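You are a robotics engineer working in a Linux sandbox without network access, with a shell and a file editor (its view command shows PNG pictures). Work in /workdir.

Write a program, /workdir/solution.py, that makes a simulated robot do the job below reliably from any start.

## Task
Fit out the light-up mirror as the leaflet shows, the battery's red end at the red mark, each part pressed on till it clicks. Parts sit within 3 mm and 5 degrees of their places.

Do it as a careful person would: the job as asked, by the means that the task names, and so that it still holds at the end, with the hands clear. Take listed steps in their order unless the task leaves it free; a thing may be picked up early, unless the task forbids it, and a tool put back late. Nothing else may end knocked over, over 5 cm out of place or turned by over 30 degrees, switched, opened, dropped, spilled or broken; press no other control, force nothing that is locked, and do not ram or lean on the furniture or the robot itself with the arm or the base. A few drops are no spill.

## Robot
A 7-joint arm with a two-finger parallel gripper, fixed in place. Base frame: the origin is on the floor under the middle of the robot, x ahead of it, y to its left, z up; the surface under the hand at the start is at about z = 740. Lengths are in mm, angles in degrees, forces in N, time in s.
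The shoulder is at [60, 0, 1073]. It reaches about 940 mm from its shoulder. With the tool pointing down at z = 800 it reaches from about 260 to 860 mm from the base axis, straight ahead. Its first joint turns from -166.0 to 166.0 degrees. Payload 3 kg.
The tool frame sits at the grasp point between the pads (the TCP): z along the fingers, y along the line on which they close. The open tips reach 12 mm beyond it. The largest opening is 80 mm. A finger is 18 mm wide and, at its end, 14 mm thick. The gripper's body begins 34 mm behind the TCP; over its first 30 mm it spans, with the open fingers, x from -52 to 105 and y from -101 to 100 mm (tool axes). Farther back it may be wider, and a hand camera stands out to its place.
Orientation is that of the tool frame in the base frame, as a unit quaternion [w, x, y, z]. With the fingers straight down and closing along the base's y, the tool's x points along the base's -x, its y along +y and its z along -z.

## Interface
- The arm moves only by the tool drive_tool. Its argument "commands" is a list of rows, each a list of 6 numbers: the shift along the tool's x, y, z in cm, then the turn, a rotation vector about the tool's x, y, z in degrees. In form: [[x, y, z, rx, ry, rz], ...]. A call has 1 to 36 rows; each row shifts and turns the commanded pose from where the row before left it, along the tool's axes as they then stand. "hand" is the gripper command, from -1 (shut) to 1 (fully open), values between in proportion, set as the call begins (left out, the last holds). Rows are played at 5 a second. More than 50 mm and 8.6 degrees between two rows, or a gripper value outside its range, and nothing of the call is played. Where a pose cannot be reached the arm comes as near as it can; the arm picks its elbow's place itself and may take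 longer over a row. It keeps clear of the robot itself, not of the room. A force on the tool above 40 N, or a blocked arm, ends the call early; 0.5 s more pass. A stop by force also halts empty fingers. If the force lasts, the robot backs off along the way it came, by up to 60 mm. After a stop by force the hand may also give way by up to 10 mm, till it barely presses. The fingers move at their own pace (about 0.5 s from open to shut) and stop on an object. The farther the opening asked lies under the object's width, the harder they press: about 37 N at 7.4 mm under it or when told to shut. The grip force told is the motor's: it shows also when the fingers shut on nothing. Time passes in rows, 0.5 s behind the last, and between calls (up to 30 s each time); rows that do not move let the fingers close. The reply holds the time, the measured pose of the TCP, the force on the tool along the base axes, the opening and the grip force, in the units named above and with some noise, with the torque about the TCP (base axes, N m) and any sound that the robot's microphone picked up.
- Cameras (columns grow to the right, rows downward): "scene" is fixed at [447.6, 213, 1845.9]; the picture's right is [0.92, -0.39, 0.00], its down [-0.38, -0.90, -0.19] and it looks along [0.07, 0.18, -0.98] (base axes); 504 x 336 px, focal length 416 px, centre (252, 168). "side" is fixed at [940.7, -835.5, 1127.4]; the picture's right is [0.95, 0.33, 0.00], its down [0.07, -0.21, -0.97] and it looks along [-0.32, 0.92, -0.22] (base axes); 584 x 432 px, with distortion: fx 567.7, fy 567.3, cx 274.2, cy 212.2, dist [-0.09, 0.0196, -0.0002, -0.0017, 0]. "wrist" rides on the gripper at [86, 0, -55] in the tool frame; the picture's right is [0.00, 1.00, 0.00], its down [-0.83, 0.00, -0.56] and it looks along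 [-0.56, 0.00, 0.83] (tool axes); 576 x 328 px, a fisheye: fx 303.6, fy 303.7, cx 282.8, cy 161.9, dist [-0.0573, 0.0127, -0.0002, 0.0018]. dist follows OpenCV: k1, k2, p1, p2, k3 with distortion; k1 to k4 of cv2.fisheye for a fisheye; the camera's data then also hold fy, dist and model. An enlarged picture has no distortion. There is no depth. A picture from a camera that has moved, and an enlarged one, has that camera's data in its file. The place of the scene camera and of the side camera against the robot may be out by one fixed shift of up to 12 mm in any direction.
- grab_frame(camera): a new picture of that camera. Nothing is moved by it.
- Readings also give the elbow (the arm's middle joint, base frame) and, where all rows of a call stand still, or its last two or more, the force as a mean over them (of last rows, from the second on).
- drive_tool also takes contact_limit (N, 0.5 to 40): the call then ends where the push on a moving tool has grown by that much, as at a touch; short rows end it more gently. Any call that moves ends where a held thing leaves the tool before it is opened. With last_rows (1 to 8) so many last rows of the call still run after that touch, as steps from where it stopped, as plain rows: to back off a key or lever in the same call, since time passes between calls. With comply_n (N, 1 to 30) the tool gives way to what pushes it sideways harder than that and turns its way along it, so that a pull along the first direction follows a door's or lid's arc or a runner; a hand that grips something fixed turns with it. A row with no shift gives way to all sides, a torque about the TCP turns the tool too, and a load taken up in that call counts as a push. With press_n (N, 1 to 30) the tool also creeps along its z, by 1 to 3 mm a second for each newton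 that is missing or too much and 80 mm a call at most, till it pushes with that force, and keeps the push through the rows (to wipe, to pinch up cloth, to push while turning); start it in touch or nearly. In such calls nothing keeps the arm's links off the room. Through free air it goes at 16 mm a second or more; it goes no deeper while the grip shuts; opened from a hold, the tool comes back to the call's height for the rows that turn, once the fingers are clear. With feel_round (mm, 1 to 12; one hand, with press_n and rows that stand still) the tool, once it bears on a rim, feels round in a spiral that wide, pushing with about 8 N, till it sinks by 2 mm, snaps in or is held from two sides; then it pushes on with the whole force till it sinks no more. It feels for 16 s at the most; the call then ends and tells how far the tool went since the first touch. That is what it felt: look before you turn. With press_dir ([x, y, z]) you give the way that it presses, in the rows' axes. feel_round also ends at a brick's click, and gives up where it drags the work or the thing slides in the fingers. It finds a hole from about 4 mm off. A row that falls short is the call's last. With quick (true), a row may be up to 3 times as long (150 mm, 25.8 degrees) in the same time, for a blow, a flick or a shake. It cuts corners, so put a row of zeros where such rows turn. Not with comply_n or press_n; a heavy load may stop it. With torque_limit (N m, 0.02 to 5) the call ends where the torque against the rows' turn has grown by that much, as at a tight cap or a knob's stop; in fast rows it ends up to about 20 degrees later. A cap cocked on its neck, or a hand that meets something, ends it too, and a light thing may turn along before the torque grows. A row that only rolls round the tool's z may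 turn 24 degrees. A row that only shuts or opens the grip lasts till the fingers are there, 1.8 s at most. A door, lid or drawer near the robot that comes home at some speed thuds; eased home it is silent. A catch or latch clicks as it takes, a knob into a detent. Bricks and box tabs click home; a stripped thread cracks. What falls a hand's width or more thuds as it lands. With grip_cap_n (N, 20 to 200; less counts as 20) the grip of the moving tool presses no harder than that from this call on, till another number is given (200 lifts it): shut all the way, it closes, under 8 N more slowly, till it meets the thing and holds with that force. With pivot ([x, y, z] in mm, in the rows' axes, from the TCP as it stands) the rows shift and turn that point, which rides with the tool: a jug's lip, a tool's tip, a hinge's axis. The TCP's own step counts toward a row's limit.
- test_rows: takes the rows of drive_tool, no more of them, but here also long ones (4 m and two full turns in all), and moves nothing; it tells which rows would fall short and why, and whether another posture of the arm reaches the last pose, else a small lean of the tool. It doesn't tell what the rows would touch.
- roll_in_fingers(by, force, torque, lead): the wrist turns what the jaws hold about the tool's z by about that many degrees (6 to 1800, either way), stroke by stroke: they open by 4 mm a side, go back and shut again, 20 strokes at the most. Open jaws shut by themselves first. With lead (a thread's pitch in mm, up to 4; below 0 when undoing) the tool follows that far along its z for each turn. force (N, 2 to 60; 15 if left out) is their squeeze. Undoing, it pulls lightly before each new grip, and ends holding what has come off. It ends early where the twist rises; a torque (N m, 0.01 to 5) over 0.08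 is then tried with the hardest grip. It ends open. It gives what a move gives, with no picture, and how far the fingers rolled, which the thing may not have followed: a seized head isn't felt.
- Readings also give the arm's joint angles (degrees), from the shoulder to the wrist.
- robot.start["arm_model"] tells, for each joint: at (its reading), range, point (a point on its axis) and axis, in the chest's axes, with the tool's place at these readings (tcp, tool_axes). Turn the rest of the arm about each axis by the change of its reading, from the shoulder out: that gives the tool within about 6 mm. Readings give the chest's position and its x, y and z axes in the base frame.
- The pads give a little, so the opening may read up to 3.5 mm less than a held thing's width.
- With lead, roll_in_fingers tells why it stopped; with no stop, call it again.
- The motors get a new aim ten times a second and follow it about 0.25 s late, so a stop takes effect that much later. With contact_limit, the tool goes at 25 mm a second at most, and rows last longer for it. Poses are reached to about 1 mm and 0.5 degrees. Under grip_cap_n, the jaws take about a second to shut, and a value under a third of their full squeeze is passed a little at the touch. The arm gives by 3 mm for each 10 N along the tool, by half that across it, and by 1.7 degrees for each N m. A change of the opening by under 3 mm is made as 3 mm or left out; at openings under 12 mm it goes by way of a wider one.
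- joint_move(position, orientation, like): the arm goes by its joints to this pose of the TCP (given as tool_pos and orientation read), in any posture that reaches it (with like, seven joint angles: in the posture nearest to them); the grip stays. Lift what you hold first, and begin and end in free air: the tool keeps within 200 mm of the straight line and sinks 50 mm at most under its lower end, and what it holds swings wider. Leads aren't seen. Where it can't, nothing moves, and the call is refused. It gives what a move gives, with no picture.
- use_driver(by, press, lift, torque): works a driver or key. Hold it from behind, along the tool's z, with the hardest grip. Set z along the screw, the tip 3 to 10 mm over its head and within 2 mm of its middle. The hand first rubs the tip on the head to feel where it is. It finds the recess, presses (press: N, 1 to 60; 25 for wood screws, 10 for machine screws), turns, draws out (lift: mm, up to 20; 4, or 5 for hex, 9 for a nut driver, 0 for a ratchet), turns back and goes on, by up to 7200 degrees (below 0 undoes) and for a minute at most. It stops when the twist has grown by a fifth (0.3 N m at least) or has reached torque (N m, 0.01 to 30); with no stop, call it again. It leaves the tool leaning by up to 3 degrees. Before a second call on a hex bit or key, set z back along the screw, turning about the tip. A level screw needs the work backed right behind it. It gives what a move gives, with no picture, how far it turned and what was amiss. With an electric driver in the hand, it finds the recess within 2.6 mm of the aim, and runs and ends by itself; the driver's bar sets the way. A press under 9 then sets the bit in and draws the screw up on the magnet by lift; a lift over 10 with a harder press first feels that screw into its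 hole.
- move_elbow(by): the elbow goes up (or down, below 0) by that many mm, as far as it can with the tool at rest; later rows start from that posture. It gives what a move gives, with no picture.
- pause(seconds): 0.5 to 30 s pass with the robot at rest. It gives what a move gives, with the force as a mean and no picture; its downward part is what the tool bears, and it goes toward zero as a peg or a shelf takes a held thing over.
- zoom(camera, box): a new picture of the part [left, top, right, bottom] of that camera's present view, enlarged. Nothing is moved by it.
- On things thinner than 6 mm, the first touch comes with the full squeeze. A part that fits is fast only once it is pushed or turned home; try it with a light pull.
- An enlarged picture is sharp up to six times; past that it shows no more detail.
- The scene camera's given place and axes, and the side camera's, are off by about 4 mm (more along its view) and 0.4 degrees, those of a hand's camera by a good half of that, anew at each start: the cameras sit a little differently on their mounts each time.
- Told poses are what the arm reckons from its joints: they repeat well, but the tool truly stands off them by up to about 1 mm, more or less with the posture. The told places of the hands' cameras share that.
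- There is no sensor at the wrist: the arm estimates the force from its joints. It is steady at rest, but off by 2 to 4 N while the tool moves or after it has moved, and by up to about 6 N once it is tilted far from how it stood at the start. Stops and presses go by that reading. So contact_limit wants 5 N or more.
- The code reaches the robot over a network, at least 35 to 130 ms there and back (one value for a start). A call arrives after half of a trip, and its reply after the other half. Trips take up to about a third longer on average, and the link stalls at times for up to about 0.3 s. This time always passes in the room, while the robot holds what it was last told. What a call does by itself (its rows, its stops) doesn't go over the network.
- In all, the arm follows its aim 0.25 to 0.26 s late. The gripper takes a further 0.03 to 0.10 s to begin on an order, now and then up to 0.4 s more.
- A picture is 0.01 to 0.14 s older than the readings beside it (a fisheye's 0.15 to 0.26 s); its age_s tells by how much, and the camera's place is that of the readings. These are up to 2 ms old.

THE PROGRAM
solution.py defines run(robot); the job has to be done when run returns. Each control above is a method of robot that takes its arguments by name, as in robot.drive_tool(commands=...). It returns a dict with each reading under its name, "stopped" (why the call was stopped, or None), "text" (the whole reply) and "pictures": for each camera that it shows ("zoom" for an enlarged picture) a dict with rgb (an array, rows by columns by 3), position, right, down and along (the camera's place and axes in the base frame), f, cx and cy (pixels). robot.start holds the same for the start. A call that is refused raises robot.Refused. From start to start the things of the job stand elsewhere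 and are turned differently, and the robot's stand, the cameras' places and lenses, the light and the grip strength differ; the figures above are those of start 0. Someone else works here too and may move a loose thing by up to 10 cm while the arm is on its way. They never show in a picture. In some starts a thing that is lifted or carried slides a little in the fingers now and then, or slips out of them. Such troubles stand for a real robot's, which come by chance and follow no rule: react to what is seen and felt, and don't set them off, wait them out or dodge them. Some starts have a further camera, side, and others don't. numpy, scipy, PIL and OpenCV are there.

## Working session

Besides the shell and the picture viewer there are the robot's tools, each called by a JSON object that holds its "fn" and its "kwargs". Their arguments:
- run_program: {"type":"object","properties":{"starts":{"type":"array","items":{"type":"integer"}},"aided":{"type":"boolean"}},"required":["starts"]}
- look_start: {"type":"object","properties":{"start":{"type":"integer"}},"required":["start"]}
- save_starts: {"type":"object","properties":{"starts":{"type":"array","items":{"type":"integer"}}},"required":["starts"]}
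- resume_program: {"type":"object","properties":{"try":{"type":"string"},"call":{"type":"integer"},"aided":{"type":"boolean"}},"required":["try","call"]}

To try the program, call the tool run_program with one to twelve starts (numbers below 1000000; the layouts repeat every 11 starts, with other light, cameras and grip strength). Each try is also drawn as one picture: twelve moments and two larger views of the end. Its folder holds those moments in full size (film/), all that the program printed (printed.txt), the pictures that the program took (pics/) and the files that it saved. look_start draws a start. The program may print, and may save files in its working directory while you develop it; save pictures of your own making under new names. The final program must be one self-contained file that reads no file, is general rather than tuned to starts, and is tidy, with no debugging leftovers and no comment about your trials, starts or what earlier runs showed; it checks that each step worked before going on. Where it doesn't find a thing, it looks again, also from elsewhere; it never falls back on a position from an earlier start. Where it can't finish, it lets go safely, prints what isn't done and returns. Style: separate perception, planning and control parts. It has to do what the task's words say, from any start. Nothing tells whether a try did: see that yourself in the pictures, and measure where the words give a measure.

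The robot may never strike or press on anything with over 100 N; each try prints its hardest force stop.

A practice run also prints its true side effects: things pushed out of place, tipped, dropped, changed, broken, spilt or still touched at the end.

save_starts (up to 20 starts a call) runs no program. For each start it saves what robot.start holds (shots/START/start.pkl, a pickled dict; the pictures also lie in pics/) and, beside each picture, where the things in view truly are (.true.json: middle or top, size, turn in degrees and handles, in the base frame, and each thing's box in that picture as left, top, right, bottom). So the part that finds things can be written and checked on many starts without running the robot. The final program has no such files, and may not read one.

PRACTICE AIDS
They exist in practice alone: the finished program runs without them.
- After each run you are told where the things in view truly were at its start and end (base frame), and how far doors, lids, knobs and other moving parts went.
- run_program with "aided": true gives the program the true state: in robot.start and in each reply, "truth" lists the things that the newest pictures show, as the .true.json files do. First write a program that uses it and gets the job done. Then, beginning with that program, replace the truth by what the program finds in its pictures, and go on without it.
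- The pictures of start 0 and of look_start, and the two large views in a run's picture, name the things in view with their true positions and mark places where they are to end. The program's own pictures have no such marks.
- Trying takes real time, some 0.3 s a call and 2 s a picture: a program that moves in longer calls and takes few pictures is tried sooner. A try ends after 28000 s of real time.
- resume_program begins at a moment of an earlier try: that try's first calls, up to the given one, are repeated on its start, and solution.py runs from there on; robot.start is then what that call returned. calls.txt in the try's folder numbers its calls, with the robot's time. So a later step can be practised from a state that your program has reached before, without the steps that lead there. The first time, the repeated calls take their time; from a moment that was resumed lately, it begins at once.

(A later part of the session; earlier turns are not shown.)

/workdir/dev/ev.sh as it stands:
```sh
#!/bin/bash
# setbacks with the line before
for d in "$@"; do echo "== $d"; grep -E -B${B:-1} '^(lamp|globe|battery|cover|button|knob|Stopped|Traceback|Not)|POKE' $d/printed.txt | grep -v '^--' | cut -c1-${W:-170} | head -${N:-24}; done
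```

```bash
cd /workdir && cp solution.py dev/sol_022.py && B=3 W=150 dev/ev.sh runs/022_start*; grep -n -E "NOROUTE|passed its limit" runs/022_start*/printed.txt | cut -c1-200; cd dev; python stats.py ../runs/022_start* | grep -v -E "_x|_z|h8|relay|  fit "
```

```text
== runs/022_start10
== runs/022_start13
t915 pick globe [422.0, 799.0] pitch -54 gap 55 cost 6.0 -> [298.0, 651.0]
   gap 37.4 33.7
  NOROUTE 58 [79.0, 84.0, -28.0, 44.0, -41.0, 20.0, -91.0] [417.0, 797.0, 761.0] [298.0, 651.0, 852.0]
globe: the arm did not get there
== runs/022_start16
     {'contact_limit': 7} [0.0, -0.4, 1.1] F [-0.9, 0.4, 2.8] gap 14.8  
     {'contact_limit': 31.0} [0.4, 0.0, -2.3] F [-0.1, -0.9, 0.0] gap 14.8 snap stop
  #10 examine lamp 0 [581.5, 160.8] moved [3.8, 3.8, 0.0] 2 q0.00
lamp: the part is not where it was seen
     {'contact_limit': 7} [0.7, -0.4, 1.2] F [0.1, 0.9, 1.1] gap 14.4  stop
     {'contact_limit': 31.0} [0.9, 0.0, -3.1] F [0.0, -0.2, -0.9] gap 14.4  stop
  #16 frame [-0.3, -0.2, 0.0] [0.0, 0.0, 0.0] q0.89
lamp: no click was heard
  #17 survey True [6, 8, 1, 1, 1, 1] odd [] [461.6, 397.8, 753.0]
  #18 frame [-0.5, 0.8, -0.2] [0.0, 0.0, 0.1] q0.93
  #19 sits [0.6, 0.0, 1.9] q0.99
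  POKE
t514 pick lamp [665.0, 17.0] pitch -0 gap 29 cost 2.6 -> [702.0, -3.0]
   gap 14.4 32.0
  NOROUTE 36 [-135.0, -64.0, 128.0, 99.0, 64.0, 53.0, -155.0] [701.0, -3.0, 754.0] [723.0, -41.0, 823.0]
lamp: the arm did not get there
     {'contact_limit': 7} [0.1, 0.0, 1.1] F [-0.7, -0.2, 0.7] gap 14.4  stop
     {'contact_limit': 31.0} [0.6, 0.4, -1.2] F [-1.9, -1.4, 0.0] gap 14.4 snap stop
  #46 examine globe 0 [486.0, 472.5] moved [1.7, 0.6, 0.0] 167 q0.39
globe: the part is not where it was seen
  #47 survey True [0, 8, 1, 1, 1, 0] odd [] [461.6, 397.8, 753.0]
  #48 examine globe 0 [488.1, 473.8] moved [3.3, 1.6, 0.0] 170 q0.42
globe: the part is not where it was seen
  #49 survey True [0, 8, 1, 1, 1, 0] odd [] [461.6, 397.8, 753.0]
== runs/022_start22
== runs/022_start6
== runs/022_start7
     {'contact_limit': 31.0} [1.4, 0.2, -1.2] F [0.9, -2.4, 2.6] gap 37.4 snap stop
  #68 examine globe 0 [781.3, 365.1] moved [-7.0, -1.8, 0.0] 173 q0.86
t1015 pick globe [781.0, 365.0] pitch -15 gap 52 cost 3.5 -> [698.0, 303.0]
globe: the fingers did not close on the part
== runs/022_start8
== runs/022_start9
t1282 pick button [400.0, -287.0] pitch -0 gap 31 cost 2.4 -> (-105, -100, 26.0)
   gap 16.7 31.9
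  NOROUTE 79 [5.0, 32.0, -36.0, 140.0, 56.0, 22.0, 99.0] [401.0, -287.0, 757.0] [491.0, -1.0, 841.0]
button: the arm did not get there
     {'contact_limit': 7} [-0.1, 0.5, 2.1] F [0.2, 0.0, 3.8] gap 16.7  stop
     {'contact_limit': 30.2} [0.2, -0.1, -0.7] F [-1.0, -0.6, 1.6] gap 16.4 snap stop
  NOROUTE 84 [6.0, 9.0, -6.0, 150.0, 3.0, 21.0, -182.0] [492.0, -1.0, 835.0] [397.0, -37.0, 835.0]
knob: the arm did not get there
runs/022_start13/printed.txt:151:  NOROUTE 58 [79.0, 84.0, -28.0, 44.0, -41.0, 20.0, -91.0] [417.0, 797.0, 761.0] [298.0, 651.0, 852.0]
runs/022_start13/printed.txt:193:     {'hand': -0.1} [0.3, -0.3, -0.4] F [2.6, -0.4, 0.8] gap 34.2  stopped in row 1: the force on the tool passed its limit at 40 N (the readings are from after the st
runs/022_start16/printed.txt:87:  NOROUTE 36 [-135.0, -64.0, 128.0, 99.0, 64.0, 53.0, -155.0] [701.0, -3.0, 754.0] [723.0, -41.0, 823.0]
runs/022_start9/printed.txt:209:  NOROUTE 79 [5.0, 32.0, -36.0, 140.0, 56.0, 22.0, 99.0] [401.0, -287.0, 757.0] [491.0, -1.0, 841.0]
runs/022_start9/printed.txt:221:  NOROUTE 84 [6.0, 9.0, -6.0, 150.0, 3.0, 21.0, -182.0] [492.0, -1.0, 835.0] [397.0, -37.0, 835.0]
lamp
   examine   n=121 [0.0, 0.83, 0.95, 0.99, 1.0] 
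   frame     n=76  [0.83, 0.88, 0.92, 0.94, 0.96] 
   h13.7     n=1   [8.6, 8.6, 8.6, 8.6, 8.6] 
   h14.8     n=1   [8.6, 8.6, 8.6, 8.6, 8.6] 
   h14.9     n=1   [7.7, 7.7, 7.7, 7.7, 7.7] 
   h15.0     n=13  [0.1, 0.96, 7.4, 8.86, 9.2] 
   h7        n=74  [0.8, 1.1, 1.2, 8.3, 9.8] stuck 16
   hP        n=64  [-4.8, -2.9, -1.25, 0.07, 0.4] 
   held      n=74  [0.84, 0.9, 0.94, 0.98, 0.99] 
   held_ry   n=74  [-0.7, 0.0, 0.1, 0.37, 1.1] 
   snap15.0  n=1   [0.1, 0.1, 0.1, 0.1, 0.1] 
   snapP     n=62  [-4.8, -2.9, -1.2, 0.09, 0.4] 
globe
   examine   n=126 [0.39, 0.74, 0.89, 0.96, 1.0] 
   frame     n=66  [0.87, 0.9, 0.93, 0.96, 0.98] 
   h15.0     n=1   [0.2, 0.2, 0.2, 0.2, 0.2] 
   h7        n=64  [0.7, 1.0, 1.2, 1.6, 8.7] stuck 1
   hP        n=64  [-8.5, -6.81, -1.05, 0.0, 0.3] 
   held      n=66  [0.77, 0.88, 0.95, 0.99, 1.0] 
   held_ry   n=66  [-9.4, -1.05, -0.4, -0.1, 0.1] 
   snapP     n=64  [-8.5, -6.81, -1.05, 0.0, 0.3] 
battery
   examine   n=8   [0.93, 0.93, 0.98, 0.99, 1.0] 
   frame     n=8   [0.93, 0.93, 0.96, 0.98, 0.99] 
   h13.8     n=1   [4.2, 4.2, 4.2, 4.2, 4.2] 
   h15.0     n=7   [-0.7, -0.58, 0.1, 2.1, 4.2] 
   h7        n=8   [4.0, 4.84, 5.95, 7.33, 8.8] stuck 7
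   hP        n=8   [-1.0, -0.93, -0.05, 0.23, 0.3] 
   held      n=8   [0.83, 0.88, 0.99, 1.0, 1.0] 
   held_ry   n=8   [-1.1, -0.96, -0.65, 0.58, 1.0] 
   snap15.0  n=6   [-0.7, -0.6, 0.05, 0.55, 0.7] 
   snapP     n=2   [-0.2, -0.19, -0.15, -0.11, -0.1] 
cover
   examine   n=8   [0.61, 0.69, 0.87, 0.95, 0.96] 
   frame     n=9   [0.88, 0.88, 0.91, 0.95, 0.98] 
   h15.0     n=1   [1.2, 1.2, 1.2, 1.2, 1.2] 
   h7        n=8   [0.8, 0.94, 1.15, 4.63, 11.7] stuck 1
   hP        n=8   [-0.5, -0.43, -0.15, 0.0, 0.0] 
   held      n=9   [0.64, 0.73, 0.85, 0.94, 0.96] 
   held_ry   n=9   [-0.7, -0.54, -0.3, 0.34, 0.5] 
   snapP     n=8   [-0.5, -0.43, -0.15, 0.0, 0.0] 
button
   examine   n=9   [0.81, 0.88, 0.94, 0.98, 1.0] 
   frame     n=9   [0.77, 0.79, 0.9, 0.93, 0.93] 
   h15.0     n=3   [1.8, 1.8, 1.8, 2.04, 2.1] 
   h7        n=8   [2.1, 2.17, 2.55, 8.16, 8.3] stuck 3
   hP        n=8   [-1.8, -1.31, -0.45, 0.35, 0.7] 
   held      n=9   [0.88, 0.91, 0.96, 1.0, 1.0] 
   held_ry   n=9   [-28.9, -5.86, 0.0, 0.3, 0.7] 
   snapP     n=8   [-1.8, -1.31, -0.45, 0.35, 0.7] 
knob
   examine   n=8   [0.82, 0.83, 0.91, 0.93, 0.94] 
   frame     n=10  [0.84, 0.86, 0.92, 0.94, 0.95] 
   h15.0     n=2   [2.2, 2.99, 6.15, 9.31, 10.1] 
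   h7        n=9   [1.8, 1.8, 2.4, 10.12, 10.2] stuck 2
   hP        n=8   [-1.0, -0.79, 0.05, 0.69, 0.9] 
   held      n=10  [0.92, 0.93, 0.97, 0.98, 1.0] 
   held_ry   n=10  [-1.1, -0.83, -0.3, 2.66, 24.8] 
   snapP     n=8   [-1.0, -0.79, 0.05, 0.69, 0.9] 
```

```bash
cd /workdir && ls && wc -l src/*.py && cat build.sh && ls runs | tail -20 && ls dev
```

```text
all_scene.png
build.sh
dev
m1.png
m2.png
m3.png
mont.py
pics
runs
shots
solution.py
src
start0
  107 src/10_geometry.py
  274 src/20_models.py
   82 src/31_camera.py
  169 src/32_edges.py
  245 src/33_survey.py
   90 src/34_closeups.py
   86 src/41_kinematics.py
  291 src/42_planner.py
  130 src/51_arm.py
  330 src/60_job.py
 1804 total
#!/bin/bash
cd /workdir && python - "$@" <<'PY'
import glob,sys
s='\n\n\n'.join(open(f).read().strip('\n') for f in sorted(glob.glob('src/*.py')))+'\n'
for f in sys.argv[1:]: s+=open('dev/'+f).read()
open('solution.py','w').write(s); compile(s,'solution.py','exec'); print(len(s.splitlines()),'lines')
PY
018_start9
019_start0
020_start0
020_start1
020_start2
020_start3
021_start0
021_start1
021_start2
021_start3
021_start4
021_start5
022_start10
022_start13
022_start16
022_start22
022_start6
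022_start7
022_start8
022_start9
base.py
c1.py
dbg.py
e1.py
e2.py
e3.py
e4.py
e5.py
e6.py
e7.py
e8.py
e9.py
ed.py
ev.sh
fit.py
found.pkl
hooks.py
lib.py
logs.py
m1.py
m2.py
m3.py
m4.py
m5.py
m6.py
m7.py
m8.py
obs.pkl
parts.pkl
sol_022.py
stats.py
t1.py
t10.py
t11.py
t12.py
t13.py
t14.py
t15.py
t16.py
t17.py
t18.py
t2.py
t3.py
t4.py
t5.py
t6.py
t7.py
t8.py
t9.py
tools.py
```

```bash
cd /workdir && cat src/60_job.py
```

```text
# ======================================================================================
# The job
# ======================================================================================


class Job:
    def __init__(self, robot):
        self.arm = Arm(robot)
        self.eyes = Eyes(robot, self.arm)
        self.layout = Layout(find_table(self.eyes.scene))
        self.kinematics = Kinematics(robot.start)
        self.planner = Planner(self.kinematics, self.layout)
        self.calibrated = False
        self.carrying = None   # the move under way while a part is in the hand
        self.doubtful = []     # a seat that may hold a part which has not clicked
        self.refuted = []      # sightings that a closer look did not bear out

    def run(self):
        for kind in PARTS:
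            while self.layout.empty_seats(kind):
                self.persist(kind)

    def persist(self, kind):
        """Fits one more part of the kind, taking stock after each setback."""
        for attempt in range(8):
            try:
                if attempt or not self.calibrated:
                    self.let_go()
                    self.take_stock()
                return self.fit_one(kind)
            except Setback as setback:
                print(f"{kind.name}: {setback}")
        raise DeadEnd(f"no {kind.name} would go on")

    # Getting about

    def go(self, goal):
        """Moves the tool to the goal, or to a safe height over it, clear of everything known."""
        arm, cloud = self.arm, hand(self.arm.gap)
        if self.carrying:
            hull = self.carrying.part.kind.shape.hull
            cloud = np.vstack([cloud, apply(inverse(self.carrying.grasp.hold), hull[::len(hull) // 100 + 1])])
        goal = self.planner.aloft(goal, cloud)
        path = self.planner.route(arm.tool, arm.posture, goal, cloud, bool(self.carrying))
        if path is not None:
            arm.travel([arm.tool, path[0]], path, [path[-1], goal], pace=35 if self.carrying else 45)
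        if np.linalg.norm(arm.tool[:3, 3] - goal[:3, 3]) > 12 or angle_between(arm.tool, goal) > 5:
            self.planner.failed.append(goal)
            raise Setback("the arm did not get there")
        self.check_grip()
        return goal

    def face(self, target, distance, pitch, yaws=range(0, 360, 20)):
        """Takes the hand's camera to where it faces the target; False if there is no such place."""
        tool = self.planner.vantage(target, distance, self.eyes.mount, pitch, np.array(yaws), self.arm.tool)
        if tool is not None:
            self.go(tool)
        return tool is not None

    def park(self, elsewhere=False):
        self.go(self.planner.parking(self.eyes.scene.eye, self.arm.tool, self.arm.tool if elsewhere else None))

    def check_grip(self):
        if self.carrying and not self.arm.holds(self.carrying.grasp):
            raise Setback("the part slipped out")

    def let_go(self):
        """Lays down what the hand holds, where it was taken from, and lifts the hand clear."""
        if self.carrying and self.arm.holds(self.carrying.grasp):
            self.lay_down(replace(self.carrying, put=self.carrying.pick))
        self.carrying = None
        if self.arm.state["grip_force"] > 3:
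            self.arm.set_gap(self.arm.gap + RELEASE)
        self.clear_off()

    def clear_off(self):
        """Lifts the empty hand straight up to a safe height."""
        arm = self.arm
        arm.rise(max(self.planner.aloft(arm.tool, hand(arm.gap))[2, 3] - arm.tool[2, 3], 35 * bool(self.doubtful)))

    # Looking

    def survey(self, elsewhere=False):
        """Reads the layout from the scene camera; returns the picture, or None if it shows no frame."""
        self.park(elsewhere)
        whole, large = self.eyes.overview()
        self.layout.table = find_table(whole)
        arm = [*self.kinematics.links(self.arm.posture), apply(self.arm.tool, hand(80))]
        return large if read_layout(View(large, self.layout.table, arm), self.layout, self.refuted) else None

    def take_stock(self):
        picture = self.survey() or self.survey(elsewhere=True)
        if picture is None:
            raise Setback("the frame is not to be seen")
        if not self.calibrated:
            self.calibrate(picture)

    def calibrate(self, overview):
        """Finds both cameras' errors from pictures of the frame taken all round it."""
        rough, sightings = self.layout.frame, []
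        facing = self.kinematics.azimuth(rough.middle) + 180
        self.arm.set_gap(80)
        for swing, pitch, distance in ((-110, 0, 250), (-55, -30, 300), (0, 0, 230), (55, -30, 300), (110, 0, 250)):
            if self.face(rough.middle + DECK / 2 * Z, distance, pitch, facing + swing + np.array([-10, 0, 10])):
                camera = self.eyes.close_up(rough.middle, 400)
                marks = frame_marks(camera, rough, self.eyes.finger_blockers())
                sightings += [(self.arm.tool, camera, *marks)] if marks else []
        if len(sightings) < 3:
            raise Setback("the frame is not where it was seen")
        error, frame, misfit = solve_mounting(sightings, rough, self.eyes.mount)
        if misfit > 3:
            raise Setback("the pictures of the frame disagree")
        self.eyes.wrist_error, self.layout.frame, self.calibrated = error, frame, True
        self.eyes.scene_error = solve_scene(overview, frame, rough)
        overview.pose = self.eyes.scene_error @ overview.pose
        self.layout.table = apply(self.eyes.scene_error, self.layout.table) * [1, 1, 0] + TABLE_TOP * Z
        read_layout(View(overview, self.layout.table), self.layout, self.refuted)

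    def inspect(self, move):
        """Looks at the part from just behind the grasp and returns it as it truly lies."""
        self.arm.set_gap(move.gap + 12)
        self.go(self.planner.looking(move.pick))
        camera = self.eyes.close_up(move.part.middle, 55 + move.part.kind.size.max())
        part, quality = examine(camera, move.part, self.eyes.finger_blockers())
        self.layout.loose.remove(move.part)
        if quality < 0.45:
            self.refuted.append(move.part)
            raise Setback("the part is not where it was seen")
        self.layout.loose.append(part)
        return part

    def loose(self, kind):
        return [part for part in self.layout.loose if part.kind is kind]

    def sweep(self, kind):
        """Looks over the table with the hand's camera until it sees a part of the kind."""
        self.arm.set_gap(80)
        for spot in self.planner.lookouts():
            if not self.loose(kind) and self.face(spot, 330, -30):
                view = View(self.eyes.close_up(spot, 500), self.layout.table, self.eyes.finger_blockers())
                self.layout.loose += [part for part in sight_parts(view, self.layout, self.refuted) if part.kind is kind]

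    def sight_frame(self, near, blockers):
        """The frame's pose, as exact as it can be had round a point on it."""
        camera = self.eyes.close_up(near, 400)
        frame, quality = track_frame(camera, self.layout, near, [*self.eyes.finger_blockers(), *blockers])
        if quality < 0.42:
            raise Setback("the frame is not where it was")
        if quality > 0.55 and np.linalg.norm(apply(frame @ inverse(self.layout.frame.pose), near) - near) > 2.5:
            self.layout.frame = Thing(FRAME, flat(*frame[:2, 3], TABLE_TOP, yaw_of(frame)))
        return frame

    def stands_in(self, kind, seat):
        """Whether the hand's camera shows a part of the kind standing in the seat, home or not."""
        part = self.layout.seated(kind, seat)
        if not self.face(part.middle, 170, 0):
            return False
        part = Thing(kind, self.sight_frame(part.middle, [part.hull]) @ shift(*seat))
        camera = self.eyes.close_up(part.middle, 55 + kind.size.max())
        offset, quality = seat_offset(camera, part, self.eyes.finger_blockers())
        return quality > 0.45 and np.linalg.norm(offset[:2]) < 3 and offset[2] > -3

    # Handling parts

    def fit_one(self, kind):
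        if self.press_stray(kind, self.doubtful):
            return
        if not self.loose(kind):
            self.survey(elsewhere=True)
        if not self.loose(kind) and self.press_stray(kind, self.layout.empty_seats(kind)):
            return
        if not self.loose(kind):
            self.sweep(kind)
        parts, seat = self.loose(kind), self.planner.next_seat(kind)
        if not parts:
            raise Setback("none is to be seen")
        for _ in range(5):
            move = self.confirmed_move(parts, seat)
            self.pick(move)
            if move.seat:
                return self.fit(move)
            parts = [self.lay_down(move)]
        raise Setback("no good grasp came of laying it down")

    def confirmed_move(self, parts, seat):
        """The next move, planned anew on a close look at its part until the two agree."""
        looked = None
        for _ in range(4):
            move = self.planner.next_move(parts, seat)
            if move is None:
                break
            if looked and np.linalg.norm(move.part.middle - looked.part.middle) < 10:
                return move
            looked, parts = move, [self.inspect(move)]
        raise Setback("no way to take it was found")

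    def pick(self, move):
        arm = self.arm
        arm.set_gap(move.gap)
        arm.settle(self.go(move.pick))
        if arm.lower(move.pick, 8, 5) > 2.5:
            self.planner.failed.append(move.pick)
            raise Setback("the hand met something on its way down")
        hold = squared(inverse(move.part.pose) @ arm.tool, move.grasp.hold)
        arm.set_gap(0)
        if not arm.holds(move.grasp):
            arm.set_gap(move.gap)
            raise Setback("the fingers did not close on the part")
        move.put, move.grasp = move.put @ inverse(move.grasp.hold) @ hold, replace(move.grasp, hold=hold)
        self.carrying = move
        self.layout.loose.remove(move.part)

    def lay_down(self, move):
        """Sets the part down at the move's end and returns it."""
        self.go(move.put)
        self.arm.lower(move.put, 7, 5)
        self.check_grip()
        part = self.held().settled(floor_under(self.held().middle, [self.layout.frame]))
        self.arm.set_gap(move.gap)
        self.carrying = None
        self.layout.loose.append(part)
        return part

    def held(self):
        """The part in the hand."""
        return Thing(self.carrying.part.kind, self.arm.tool @ inverse(self.carrying.grasp.hold))

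    def fit(self, move):
        """Carries the part to its seat and presses it on till it clicks."""
        arm, clicks = self.arm, self.arm.clicks
        for nudge in (0, 0, 1.3, -1.3):
            height = self.insert(move, nudge)
            if arm.clicks > clicks or height < 3:
                break
            self.check_grip()
        else:
            raise Setback("it did not go into its seat")
        if arm.clicks == clicks and arm.holds(move.grasp):
            self.sight_frame(self.held().middle, [self.held().hull])
        if arm.clicks > clicks:
            self.record(move.part.kind, move.seat)
        self.carrying = None
        arm.rise(max(0.0, 0.2 * arm.load - 1))
        arm.set_gap(move.grasp.width + RELEASE)
        self.clear_off()
        if arm.clicks == clicks:
            raise Setback("no click was heard")

    def line_up(self, move):
        """Brings the part over its seat; returns the tool's pose that seats it, as the pictures have it."""
        kind, arm = move.part.kind, self.arm
        for _ in range(3):
            place = inverse(self.layout.frame.pose) @ move.put @ inverse(move.grasp.hold)
            self.go(raised(move.put, kind.entry + 12))
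            held = self.held()
            frame = self.sight_frame(self.layout.seated(kind, move.seat).middle, [held.hull])
            seen, quality = track_held(self.eyes.close_up(held.middle, 45 + kind.size.max()), held, arm.tool, arm.gap)
            if quality < 0.45:
                break
            if np.abs(Thing(kind, seen).hull - held.hull).max() < 2.5 and angle_between(seen, held.pose) < 4:
                move.put = self.layout.frame.pose @ place @ move.grasp.hold
                return frame @ place @ inverse(seen) @ arm.tool
            move.grasp = replace(move.grasp, hold=squared(inverse(seen) @ arm.tool, move.grasp.hold))
            cost, move.put = self.planner.seating(kind, move.seat, move.grasp, Terrain(self.layout))
            if cost == np.inf:
                break
        raise Setback("the part has shifted in the fingers")

    def insert(self, move, nudge):
        """Presses the held part into its seat, aiming so far to the camera's side; returns the height left.

        The full push comes only once the part has entered the seat.
        """
        arm, goal = self.arm, self.line_up(move)
        goal = shift(*nudge * heading(yaw_of(goal))) @ goal
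        mouth, self.doubtful = raised(goal, move.part.kind.entry + 4), [move.seat]
        if arm.lower(mouth, 8, 5) > 3:
            raise Setback("the hand met something on its way down")
        arm.settle(mouth)
        if arm.lower(raised(goal, -1), 7, 2) > 4:
            arm.push(15, 1)
        if arm.tool[2, 3] - goal[2, 3] < 7:
            arm.push(31, 0.7)
        return arm.tool[2, 3] - goal[2, 3]

    def press_stray(self, kind, seats):
        """Presses home a part that has come to stand in one of the seats; False if there is none."""
        for seat in seats:
            self.arm.set_gap(60)
            if self.stands_in(kind, seat):
                self.poke(kind, seat)
                return True
        self.doubtful = []
        return False

    def poke(self, kind, seat):
        """Presses a part that stands in its seat home with the shut fingertips."""
        arm, part, clicks = self.arm, self.layout.seated(kind, seat), self.arm.clicks
        self.layout.loose = [other for other in self.layout.loose if not overlap(part, other)]
        goal = self.planner.poking(part)
        self.layout.loose.append(Thing(kind, raised(part.pose, kind.entry)))
        self.go(raised(goal, kind.entry + 12))
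        self.layout.loose.pop()
        arm.set_gap(0)
        arm.lower(raised(goal, -2), 7, 3)
        arm.push(34, 0.7)
        height = arm.tool[2, 3] - goal[2, 3]
        arm.rise(20)
        if arm.clicks == clicks and abs(height) > 2.5:
            raise Setback("it does not press home")
        self.record(kind, seat)

    def record(self, kind, seat):
        self.layout.fitted.append((kind, seat))
        self.doubtful = []

    def report(self):
        for kind in PARTS:
            if self.layout.empty_seats(kind):
                print(f"Not done: {len(self.layout.empty_seats(kind))} x {kind.name}.")


def run(robot):
    job = Job(robot)
    for step in (job.run, job.let_go, job.park):
        try:
            step()
        except (DeadEnd, Setback) as reason:
            print(f"Stopped: {reason}.")
    job.report()
```

```bash
cd /workdir && cat src/41_kinematics.py src/42_planner.py src/51_arm.py
```

```text
# ======================================================================================
# Planning
# ======================================================================================


class Kinematics:
    """The arm's model; every method works on a batch of postures or poses."""

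    def __init__(self, start):
        model, axes = start["arm_model"], np.array(start["chest axes"])
        chest = np.array(start["chest position"])
        self.zero, self.limits = np.radians(model["at"]), np.radians(model["range"])
        self.points = chest + np.array(model["point"]) @ axes
        self.axes = unit(np.array(model["axis"]) @ axes)
        tool_axes = Rotation.from_matrix((np.array(model["tool_axes"]) @ axes).T).as_matrix()
        self.tool = pose(tool_axes, chest + np.array(model["tcp"]) @ axes)
        self.skew = np.array([np.cross(np.eye(3), axis) for axis in self.axes])
        self.shoulder = self.points[0]

    def azimuth(self, points):
        return bearing(points - self.shoulder)

    def radius(self, points):
        return np.linalg.norm((points - self.shoulder)[..., :2], axis=-1)

    def forward(self, q):
        """The tool's axes and place, and a point on each joint's axis with its direction."""
        R, t = np.tile(np.eye(3), (len(q), 1, 1)), np.zeros((len(q), 3))
        points, axes = np.empty((2, len(q), 7, 3))
        for j, K in enumerate(self.skew):
            points[:, j], axes[:, j] = R @ self.points[j] + t, R @ self.axes[j]
            change = (q[:, j] - self.zero[j])[:, None, None]
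            R = R @ (np.eye(3) + np.sin(change) * K + (1 - np.cos(change)) * (K @ K))
            t = points[:, j] - R @ self.points[j]
        return R @ self.tool[:3, :3], R @ self.tool[:3, 3] + t, points, axes

    def refine(self, poses, q, steps):
        """Postures for the poses, from the guesses q, and whether they reach them."""
        low, high = self.limits.T
        for step in range(steps):
            R, p, points, axes = self.forward(q)
            twist = Rotation.from_matrix(poses[:, :3, :3] @ R.transpose(0, 2, 1)).as_rotvec()
            error = np.hstack([(poses[:, :3, 3] - p) / 300, twist])[..., None]
            Jt = np.concatenate([np.cross(axes, p[:, None] - points) / 300, axes], 2)
            J = Jt.transpose(0, 2, 1)
            drift = -2 * ((2 * q - low - high) / (high - low)) ** 5
            drift[:, 2] -= 0.6 * q[:, 2]
            drift = drift[..., None] * (0.15 if step < steps - 6 else 0)
            dq = (Jt @ np.linalg.solve(J @ Jt + 5e-4 * np.eye(6), error - J @ drift) + drift)[..., 0]
            dq /= np.maximum(1, np.abs(dq).max(1, keepdims=True) / 0.35)
            q = np.clip(q + dq, low + 0.08, high - 0.08)
        return q, np.linalg.norm(error[..., 0], axis=1) < 0.004

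    def strain(self, q):
        """How awkward postures are: near a limit, swivelled, or with a straight wrist or elbow."""
        room = np.degrees(np.minimum(q - self.limits[:, 0], self.limits[:, 1] - q))
        near = (np.clip(1 - room / 30, 0, 1) ** 2).sum(1)
        straight = np.clip(1 - np.degrees(q[:, [3, 5]]) / [45, 35], 0, None) ** 2
        return 4 * near + 3 * straight.sum(1) + 0.5 * q[:, 2] ** 2 + 0.25 * q[:, 4] ** 2

    def solve(self, poses):
        """The easiest posture for each pose and its strain, which is infinite out of reach."""
        poses = np.asarray(poses)
        azimuth = self.azimuth(poses[:, :3, 3] - 200 * poses[:, :3, 2])
        roll = wrap(azimuth + 225 - yaw_of(poses)) - 45
        guess = np.tile([0, 0.3, 0, 1.9, 0, 1.0, 0], (len(poses), 1))
        guess[:, 0], guess[:, 6] = np.radians(azimuth), np.radians(roll)
        q, reached = self.refine(poses, guess, 30)
        return q, np.where(reached, self.strain(q), np.inf)

    def spheres(self, q):
        """Centres and radii of spheres that cover the arm from the upper arm to the flange."""
        R, tcp, points, axes = self.forward(q)
        shoulder, elbow, wrist, side = points[:, 1], points[:, 3], points[:, 4], axes[:, 5]
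        balls = [((shoulder + points[:, 2]) / 2, 95), (elbow, 120), (0.65 * elbow + 0.35 * wrist, 85),
                 (0.3 * elbow + 0.7 * wrist + 75 * side, 50), (wrist + 72 * side, 60),
                 (wrist - 12 * side, 60), (tcp - 240 * R[..., 2], 55), (tcp - 185 * R[..., 2], 52)]
        return np.stack([centre for centre, _ in balls], 1), np.array([r for _, r in balls], float)

    def links(self, q):
        """Convex clouds of points round the arm's links in one posture."""
        centres, radii = self.spheres(q[None])
        balls = centres[0][:, None] + 1.15 * radii[:, None, None] * unit(lattice(*[[-1, -0.4, 0.4, 1]] * 3))
        return [np.vstack(pair) for pair in zip(balls, balls[1:])]


RELEASE = 7   # how much wider than a part the fingers open to let it go


class Terrain:
    """The height of whatever stands on the table, on a grid."""

    CELL = 2.0

    def __init__(self, layout, without=None):
        things = [layout.rack, layout.leaflet, *layout.loose, *(layout.seated(*entry) for entry in layout.fitted)]
        if layout.leaflet:
            ridge = shift(*apply(layout.leaflet.pose, Y * LEAFLET.size[1] / 2))
            things.append(Thing(LEAFLET, ridge @ turn(Z, 180) @ inverse(ridge) @ layout.leaflet.pose))
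        frame = solids_of(layout.frame) if layout.frame else []
        points = np.vstack([layout.table[:1], layout.clutter, *(apply(T, shape.points) for shape, T in frame), *(
            apply(thing.pose, thing.kind.shape.points) + 2 * Z for thing in things if thing and thing is not without)])
        self.corner = points[:, :2].min(0) - 80
        self.count = ((np.ptp(points[:, :2], axis=0) + 160) / self.CELL).astype(int)
        heights = np.full(self.count, TABLE_TOP, np.float32)
        np.maximum.at(heights, self.cells(points), points[:, 2].astype(np.float32))
        self.maps = {0: heights}

    def cells(self, points):
        cells = ((points[..., :2] - self.corner) / self.CELL).astype(int).clip(0, self.count - 1)
        return cells[..., 0], cells[..., 1]

    def under(self, points, margin):
        """The greatest height within the margin of each point."""
        if margin not in self.maps:
            reach = int(margin / self.CELL)
            form = cv2.MORPH_ELLIPSE if 1 < reach < 10 else cv2.MORPH_RECT
            self.maps[margin] = cv2.dilate(self.maps[0], cv2.getStructuringElement(form, (2 * reach + 1,) * 2))
        return self.maps[margin][self.cells(points)]

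    def clearance(self, poses, cloud, margin, floor=TABLE_TOP):
        """How far the cloud could sink at each pose before it touches anything."""
        gaps = []
        for batch in np.array_split(poses, len(poses) // 100 + 1):
            points = cloud @ batch[:, :3, :3].transpose(0, 2, 1) + batch[:, None, :3, 3]
            gaps.append((points[..., 2] - np.maximum(self.under(points, margin), floor)).min(1))
        return np.concatenate(gaps)


@dataclass(eq=False)
class Grasp:
    hold: np.ndarray   # the tool's pose in the part's axes
    width: float       # the part's width once it sits squarely between the pads
    span: float        # its extent between the fingers as they come down
    cost: float


@dataclass(eq=False)
class Move:
    """Taking a part and either fitting it or, with no seat, laying it down for a better grasp."""
    cost: float
    part: Thing
    grasp: Grasp
    gap: float
    pick: np.ndarray
    put: np.ndarray = None
    seat: tuple = None


def off_the_floor(tool, gap):
    """The pose, raised just enough for the hand to clear z = 0."""
    return raised(tool, max(0.0, 1.2 - apply(tool, hand(gap))[:, 2].min()))


def squared(hold, planned):
    """A hold once the pads have centred the part and turned it flat against themselves."""
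    offset = inverse(planned) @ hold
    return planned @ screw([offset[0, 3], 0, offset[2, 3], 0, np.degrees(np.arcsin(offset[0, 2])), 0])


def grasps(kind, rest, height, yaw_step=90, rolls=(0,), offsets=(0,)):
    """Grasps at a height on the part's z, or end to end at its middle, for one way of lying."""
    lying, found = kind.rests[rest], []
    yaws = range(0, 360, 180 if Thing(kind, lying).stands_round else yaw_step)
    pitches = 0, -15, 15, -30, 30, -42, -50 if kind is LAMP else -54
    for yaw, pitch, roll, offset in lattice(yaws, pitches, rolls, offsets):
        closing = np.abs(heading(yaw + 90) @ lying[:3, :3])
        endwise = closing[2] > 0.7
        tool = tool_pose(apply(lying, kind.middle if endwise else Z * height), yaw, pitch, roll)
        tool = tool @ shift(offset, 0, -PAD_CENTRE)
        width, points = kind.size[closing > 0.4].min(), apply(inverse(tool) @ lying, kind.shape.points[::3])
        span = max(width, 2 * np.abs(points[np.abs(points[:, 0]) < 11, 1]).max())
        cost = abs(pitch) / (5 if kind in (BUTTON, KNOB) else 40) + abs(roll) / 4 + abs(offset) / 3 + 12 * (1 - closing.max())
        cost += 2 * endwise + 0.6 * (closing[0] > 0.7)
        if span < 72:
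            found.append(Grasp(inverse(lying) @ off_the_floor(tool, span + 7), width, round(span), cost))
    return found


@cache
def fitting_grasps(kind, rest):
    """The grasps that leave the hand upright enough to press the part on."""
    return [grasp for grasp in grasps(kind, rest, kind.grip)
            if abs(grasp.hold[2, 1]) < 0.05 and -31 < pitch_of(grasp.hold) < 41]


@cache
def carrying_grasps(kind, rest, tier):
    """Grasps for moving a part elsewhere: square ones, skewed ones, or also rolled and off-centre."""
    return grasps(kind, rest, kind.waist, *[(), (15,), (15, (0, -12, 12), (0, -4, 4))][tier])


class Planner:
    """Chooses grasps, seats and routes that keep the hand clear and the arm at ease."""

    def __init__(self, kinematics, layout):
        self.kinematics, self.layout = kinematics, layout
        self.failed = []   # tool poses that the arm failed to get to

    def rate(self, poses, gap, terrain):
        """The cost of having the tool at each pose; infinite where it can't be."""
        poses = np.asarray(poses)
        cost = np.full(len(poses), np.inf)
        free = terrain.clearance(poses, hand(gap), 2) > 0.3
        if not free.any():
            return cost
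        poses, tips = poses[free], np.vstack(fingers(gap))
        q, strain = self.kinematics.solve(poses)
        cost[free] = strain + self.arm_risk(q, terrain)
        for tool in self.failed:
            cost[free] += 4 * (np.linalg.norm(poses[:, :2, 3] - tool[:2, 3], axis=1) < 50) * (
                np.linalg.norm(poses[:, :3, :3] - tool[:3, :3], axis=(1, 2)) < 0.3)
        for margin, weight in ((4, 1.5), (8, 0.7), (16, 0.3)):
            cost[free] += weight * (terrain.clearance(poses, tips, margin) < 0.3)
            cost[free] += 2 * weight * (1 - terrain.clearance(poses, GRIPPER_BODY, margin) / 5).clip(0, 1)
        return cost

    def arm_risk(self, q, terrain):
        """Infinite where the arm would come down on something, or the wrist on the robot's stand."""
        centres, radii = self.kinematics.spheres(q)
        low = (centres[..., 2] - radii < terrain.under(centres, 60))[:, 1:].any(1)
        near = (self.kinematics.radius(centres) - radii)[:, 4:].min(1)
        return np.where(low | (near < 140), np.inf, 3 * (1 - (near - 140) / 60).clip(0, 1))

    def picks(self, part, choices, terrain):
        """The moves that take the part where it lies by one of the grasps, the best first."""
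        spins, moves = part.kind.spins if part.stands_round else [0], []
        for span in {grasp.span for grasp in choices}:
            group = [grasp for grasp in choices if grasp.span == span]
            poses = np.array([[part.pose @ turn(Z, spin) @ grasp.hold for spin in spins] for grasp in group])
            for spare, penalty in ((13, 0), (6, 0.8)):
                costs = self.rate(poses.reshape(-1, 4, 4), span + spare, terrain).reshape(len(group), -1) + penalty
                moves += [Move(grasp.cost + row.min(), part, grasp, span + spare, tools[row.argmin()])
                          for grasp, row, tools in zip(group, costs, poses) if row.min() < np.inf]
        return sorted(moves, key=lambda move: move.cost)

    def seating(self, kind, seat, grasp, terrain):
        """The cost and the tool's pose of the best way to fit a part held by this grasp."""
        poses = [self.layout.seated(kind, seat).pose @ turn(Z, spin) @ grasp.hold for spin in kind.spins]
        costs = self.rate(poses, grasp.width + RELEASE, terrain)
        return costs.min(), poses[costs.argmin()]

    def next_seat(self, kind):
        """The empty seat that is the hardest to get at, so that other parts don't block it."""
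        terrain = Terrain(self.layout)
        costs = {seat: min(self.seating(kind, seat, grasp, terrain)[0] for grasp in fitting_grasps(kind, 0))
                 for seat in self.layout.empty_seats(kind)}
        return max(costs, key=lambda seat: costs[seat] if costs[seat] < np.inf else -1)

    def next_move(self, parts, seat):
        """A move towards filling the seat, with the part nearest to the frame that is easy to take."""
        kind, terrain, moves = parts[0].kind, Terrain(self.layout), []
        seatings = [{grasp: self.seating(kind, seat, grasp, terrain) for grasp in fitting_grasps(kind, rest)}
                    for rest in range(len(kind.rests))]
        ease = min(cost for options in seatings for cost, _ in options.values())
        for part in sorted(parts, key=lambda part: np.linalg.norm(part.middle - self.layout.frame.middle)):
            terrain, options = Terrain(self.layout, part), seatings[part.rest]
            for move in self.picks(part, options, terrain):
                cost, put = options[move.grasp]
                moves.append(replace(move, cost=move.cost + cost, put=put, seat=seat))
            for tier, bearable in enumerate((4, 5, 8)):
                if all(move.cost > ease + bearable for move in moves):
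                    picks = self.picks(part, carrying_grasps(kind, part.rest, tier), terrain)
                    moves += self.relayings(picks[:8], seatings, terrain)
            if any(move.cost < ease + 6 for move in moves):
                break
        return min((move for move in moves if move.cost < np.inf), key=lambda move: move.cost, default=None)

    def free_spots(self, terrain):
        """Bare places well inside the table and within easy reach, each turned in every way."""
        spots = lattice(*[np.arange(-900, 901, 50)] * 2, [TABLE_TOP])
        radius, inset = self.kinematics.radius(spots), self.layout.inset(spots)
        spots = spots[(radius > 330) & (radius < 720) & (inset > 90) & (terrain.under(spots, 44) == TABLE_TOP)]
        spots = spots[np.argsort(np.linalg.norm(spots - self.layout.frame.middle, axis=1))[:40]]
        return np.array([flat(*spot, yaw) for spot in spots for yaw in range(0, 360, 30)]).reshape(-1, 4, 4)

    def relayings(self, picks, seatings, terrain):
        """Moves that lay a part down where, and in such a way that, it can be taken for fitting."""
        spots, moves = self.free_spots(terrain), []
        for rest, options in enumerate(seatings if picks and len(spots) else ()):
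            kind, onward = picks[0].part.kind, np.full(len(spots), np.inf)
            for grasp, (cost, _) in sorted(options.items(), key=lambda item: item[1][0] + item[0].cost)[:2]:
                poses = spots @ kind.rests[rest] @ grasp.hold
                onward = np.minimum(onward, cost + grasp.cost + self.rate(poses, grasp.width + 19, terrain))
            best = np.argsort(onward)[:40]
            for move, spin in ((move, spin) for move in picks for spin in ((0, 180) if kind.round else (0,))):
                tool = kind.rests[rest] @ turn(Z, spin) @ move.grasp.hold
                if abs(tool[2, 1]) < 0.3 and -56 < pitch_of(tool) < 41:
                    poses = spots[best] @ raised(off_the_floor(tool, move.gap), 0.3)
                    costs = onward[best] + self.rate(poses, move.gap, terrain) + 1 + (rest != move.part.rest)
                    costs += np.linalg.norm(spots[best, :3, 3] - move.part.middle, axis=1) / 600
                    moves.append(replace(move, cost=move.cost + costs.min(), put=poses[costs.argmin()]))
        return moves

    def travel_height(self, poses, cloud, terrain):
        """The least height of the tool at which the cloud passes safely over everything."""
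        floor = max([TABLE_TOP + GLOBE.size[1], *(self.layout.seated(*entry).hull[:, 2].max()
                                                   for entry in self.layout.fitted)])
        return poses[:, 2, 3] + 12 - terrain.clearance(poses, cloud, 24, floor)

    def aloft(self, tool, cloud):
        """The pose, raised if need be to a safe height."""
        return raised(tool, max(0, self.travel_height(tool[None], cloud, Terrain(self.layout))[0] - tool[2, 3]))

    def paths(self, start, goal):
        """Ways between two poses: straight or round the robot, turning either way, tilted or upright."""
        f, ends = np.linspace(0, 1, 25), np.array([start, goal])
        places, yaws, pitches, rolls = ends[:, :3, 3], yaw_of(ends), pitch_of(ends), np.interp(f, [0, 1], roll_of(ends))
        straight = places[0] + f[:, None] * (places[1] - places[0])
        azimuth, radius = (np.interp(f, [0, 1], measure(places))
                           for measure in (self.kinematics.azimuth, self.kinematics.radius))
        curved = np.c_[(self.kinematics.shoulder + radius[:, None] * heading(azimuth))[:, :2], straight[:, 2]]
        short = wrap(yaws[1] - yaws[0])
        tilts = np.interp(f, [0, 1], pitches), np.interp(f, [0, 0.25, 0.75, 1], [pitches[0], 0, 0, pitches[1]])
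        return np.array([[tool_pose(*step) for step in zip(line, yaws[0] + f * swing, tilt, rolls)]
                         for line in (straight, curved) for swing in (short, short - np.copysign(360, short))
                         for tilt in tilts])

    def route(self, start, posture, goal, cloud, laden):
        """The poses of the best way across, at a safe height; None if the arm can follow none."""
        paths, terrain = self.paths(start, goal), Terrain(self.layout)
        for path in paths:
            path[:, 2, 3] = np.maximum(path[:, 2, 3], self.travel_height(path, cloud[::2], terrain).max())
        q, worst = np.tile(posture, (len(paths), 1)), np.zeros(len(paths))
        for step in range(paths.shape[1]):
            q, reached = self.kinematics.refine(paths[:, step], q, 8 if 0 < step < 20 else 16)
            strain = np.where(reached, self.kinematics.strain(q), np.inf)
            worst = np.maximum(worst, strain + (self.arm_risk(q, terrain) if step else 0))
        length = np.linalg.norm(np.diff(paths[..., :3, :] * [300, 300, 300, 1], axis=1), axis=(2, 3)).sum(1)
        costs = 0.5 * worst + strain + length / 1000 + paths[:, :, 2, 3].max(1) / 200
        costs += laden * (1 - self.layout.inset(paths[:, :, :3, 3]).min(1) / 40).clip(0, 3)
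        return paths[costs.argmin()] if costs.min() < np.inf else None

    def vantage(self, target, distance, mount, pitch, yaws, now):
        """The easiest pose, of those with these yaws, from which the hand's camera faces the target."""
        poses = []
        for yaw in yaws:
            tool = tool_pose(target, yaw, pitch)
            camera = tool @ mount
            poses.append(shift(*target - distance * camera[:3, 2] - camera[:3, 3]) @ tool)
        terrain, poses = Terrain(self.layout), np.array(poses)
        lifts = (self.travel_height(poses, hand(80), terrain) - poses[:, 2, 3]).clip(0)
        poses[:, 2, 3] += lifts
        costs = self.rate(poses, 80, terrain) + lifts / 30 + np.abs(wrap(yaws - yaw_of(now))) / 400
        return poses[costs.argmin()] if costs.min() < np.inf else None

    def looking(self, pick):
        """A pose short of a grasp from which the hand's camera sees the part, as far back as is easy."""
        poses = [raised(pick @ shift(0, 0, -back), 15 + (45 - back) / 2) for back in (45, 22, 0)]
        return poses[np.argmin(self.kinematics.solve(poses)[1] + [0, 1.5, 3])]

    def poking(self, part):
        """The easiest pose that has the shut fingertips on top of the part."""
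        top = np.r_[part.middle[:2], part.hull[:, 2].max() + FINGER[:, 2].max()]
        poses = [tool_pose(top, yaw) for yaw in range(0, 360, 15)]
        return poses[self.rate(poses, 0, Terrain(self.layout)).argmin()]

    def lookouts(self):
        """Places spread over the part of the table that the arm can reach, from side to side."""
        spots = lattice(*[np.arange(-880, 881, 220)] * 2, [TABLE_TOP])
        radius = self.kinematics.radius(spots)
        spots = spots[(radius > 250) & (radius < 860) & (self.layout.inset(spots) > -40)]
        return spots[np.argsort(self.kinematics.azimuth(spots))]

    def parking(self, eye, tool, avoid=None):
        """A pose beside the table at which the arm hides little of it, if need be away from another."""
        kinematics, table = self.kinematics, self.layout.table[::12]
        table = table[kinematics.radius(table) < 900]
        azimuths, now = np.arange(-100.0, 101, 10), kinematics.azimuth(tool[:3, 3])
        poses = np.array([tool_pose([*(kinematics.shoulder + 400 * heading(a))[:2], 1020], a + 135) for a in azimuths])
        centres, radii = kinematics.spheres(kinematics.solve(poses)[0])
        centres, radii = np.hstack([centres, poses[:, None, :3, 3] + 60 * Z]), np.r_[radii, 115]
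        off_ray = np.linalg.norm(np.cross((centres - eye)[:, :, None], unit(table - eye)), axis=-1)
        costs = (off_ray < radii[:, None] + 20).any(1).mean(1) + 2e-4 * np.abs(azimuths - now)
        if avoid is not None:
            costs += np.abs(azimuths - kinematics.azimuth(avoid[:3, 3])) < 70
        return poses[costs.argmin()]
# ======================================================================================
# Control
# ======================================================================================


class Setback(Exception):
    """A step did not work; the job takes stock and tries again."""


class DeadEnd(Exception):
    """The job can't be finished."""


STILL = [0.0] * 6


def rows_along(poses, pace):
    """Even rows for drive_tool through the poses, each at most pace mm long."""
    poses = np.asarray(poses)
    rotations, places = Rotation.from_matrix(poses[:, :3, :3]), poses[:, :3, 3]
    turns = np.degrees((rotations[:-1].inv() * rotations[1:]).magnitude())
    effort = np.r_[0, np.cumsum(np.maximum(np.linalg.norm(np.diff(places, axis=0), axis=1) / pace, turns / 8) + 1e-6)]
    at = spaced(0, effort[-1], 1)
    rotations, places = Slerp(effort, rotations)(at), np.stack([np.interp(at, effort, line) for line in places.T], 1)
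    back = rotations[:-1].inv()
    return np.c_[back.apply(np.diff(places, axis=0)) / 10, (back * rotations[1:]).as_rotvec(degrees=True)].tolist()


class Arm:
    """Moves the tool and the fingers, always from where they were last measured."""

    def __init__(self, robot):
        self.robot, self.state = robot, robot.start
        self.clicks = 0

    @property
    def tool(self):
        w, x, y, z = self.state["orientation"]
        return pose(Rotation.from_quat([x, y, z, w]).as_matrix(), self.state["tool_pos"])

    @property
    def posture(self):
        return np.radians(self.state["joint angles"])

    @property
    def gap(self):
        return self.state["finger_gap"]

    @property
    def load(self):
        """How hard the tool presses down."""
        return self.state["wrist_force"][2]

    def drive(self, rows, **options):
        """Plays the rows; False if they were cut short."""
        for first in range(0, len(rows), 36):
            try:
                self.state = self.robot.drive_tool(commands=rows[first:first + 36], **options)
            except self.robot.Refused as refusal:
                raise Setback(f"a move was refused: {refusal}") from None
            self.clicks += "snap" in str(self.state.get("heard"))
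            if self.state["stopped"]:
                return False
        return True

    def travel(self, *legs, pace):
        """Along each leg's poses, with a halt between legs so that no corner is cut."""
        legs = [rows_along(leg, pace) for leg in legs]
        rows = [row for leg in legs if np.abs(leg).sum() > 0.02 for row in leg + [STILL]]
        if not self.drive(rows + [STILL] * 2):
            raise Setback(f"a move ended early: {self.state['stopped']}")

    def settle(self, goal):
        """A short straight move, repeated until the tool stands at the goal."""
        for _ in range(3):
            if np.linalg.norm(self.tool[:3, 3] - goal[:3, 3]) > 0.4 or angle_between(self.tool, goal) > 0.4:
                self.travel([self.tool, goal], pace=15)

    def rise(self, height):
        return self.drive(rows_along([self.tool, raised(self.tool, height)], 15))

    def lower(self, goal, limit, pace):
        """Towards the goal until the push has grown by the limit; returns the height left."""
        self.drive(rows_along([self.tool, goal], pace), contact_limit=limit)
        return self.tool[2, 3] - goal[2, 3]

    def push(self, limit, pace):
        """Straight down until the push reaches the limit, far enough for the arm's give to build it up."""
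        self.lower(raised(self.tool, -7 - 0.35 * limit), max(7.0, limit - max(0.0, self.load - 3)), pace)

    def set_gap(self, gap):
        self.drive([STILL] * 3, hand=float(np.clip(gap / 40 - 1, -1, 1)))

    def holds(self, grasp):
        return grasp.width - 4 < self.gap < grasp.span + 1.5


class Eyes:
    """Takes pictures and puts right the errors in the cameras' told places."""

    def __init__(self, robot, arm):
        self.robot, self.arm = robot, arm
        self.scene, self.lens = (Camera(robot.start["pictures"][name]) for name in ("scene", "wrist"))
        self.mount = inverse(arm.tool) @ self.lens.pose
        self.scene_error = self.wrist_error = np.eye(4)

    def zoom(self, name, corner, size):
        box = [float(edge) for edge in (*corner, *(corner + size))]
        return Camera(self.robot.zoom(camera=name, box=box)["pictures"]["zoom"])

    def overview(self):
        """The scene camera's whole view, and the same three times as large."""
        whole = Camera(self.robot.grab_frame(camera="scene")["pictures"]["scene"])
        size = np.floor(whole.size / 2.9)
        tiles = [self.zoom("scene", step * (whole.size - size), size) for step in lattice(*[[0, 0.5, 1]] * 2)]
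        large = stitch(whole, tiles, 3)
        whole.pose = large.pose = self.scene_error @ whole.pose
        return whole, large

    def close_up(self, target, field):
        """A picture by the hand's camera that spans about so many mm at the target."""
        tool, lens = self.arm.tool, self.lens
        lens.pose = tool @ self.mount
        side = int(min(field * lens.focal[0] / np.linalg.norm(target - lens.eye), lens.size.min()))
        camera = self.zoom("wrist", np.clip(lens.project(target) - side / 2, 0, lens.size - side), side)
        camera.pose = tool @ self.wrist_error @ inverse(tool) @ camera.pose
        return camera

    def finger_blockers(self):
        return [apply(self.arm.tool, finger) for finger in fingers(self.arm.gap)]
```

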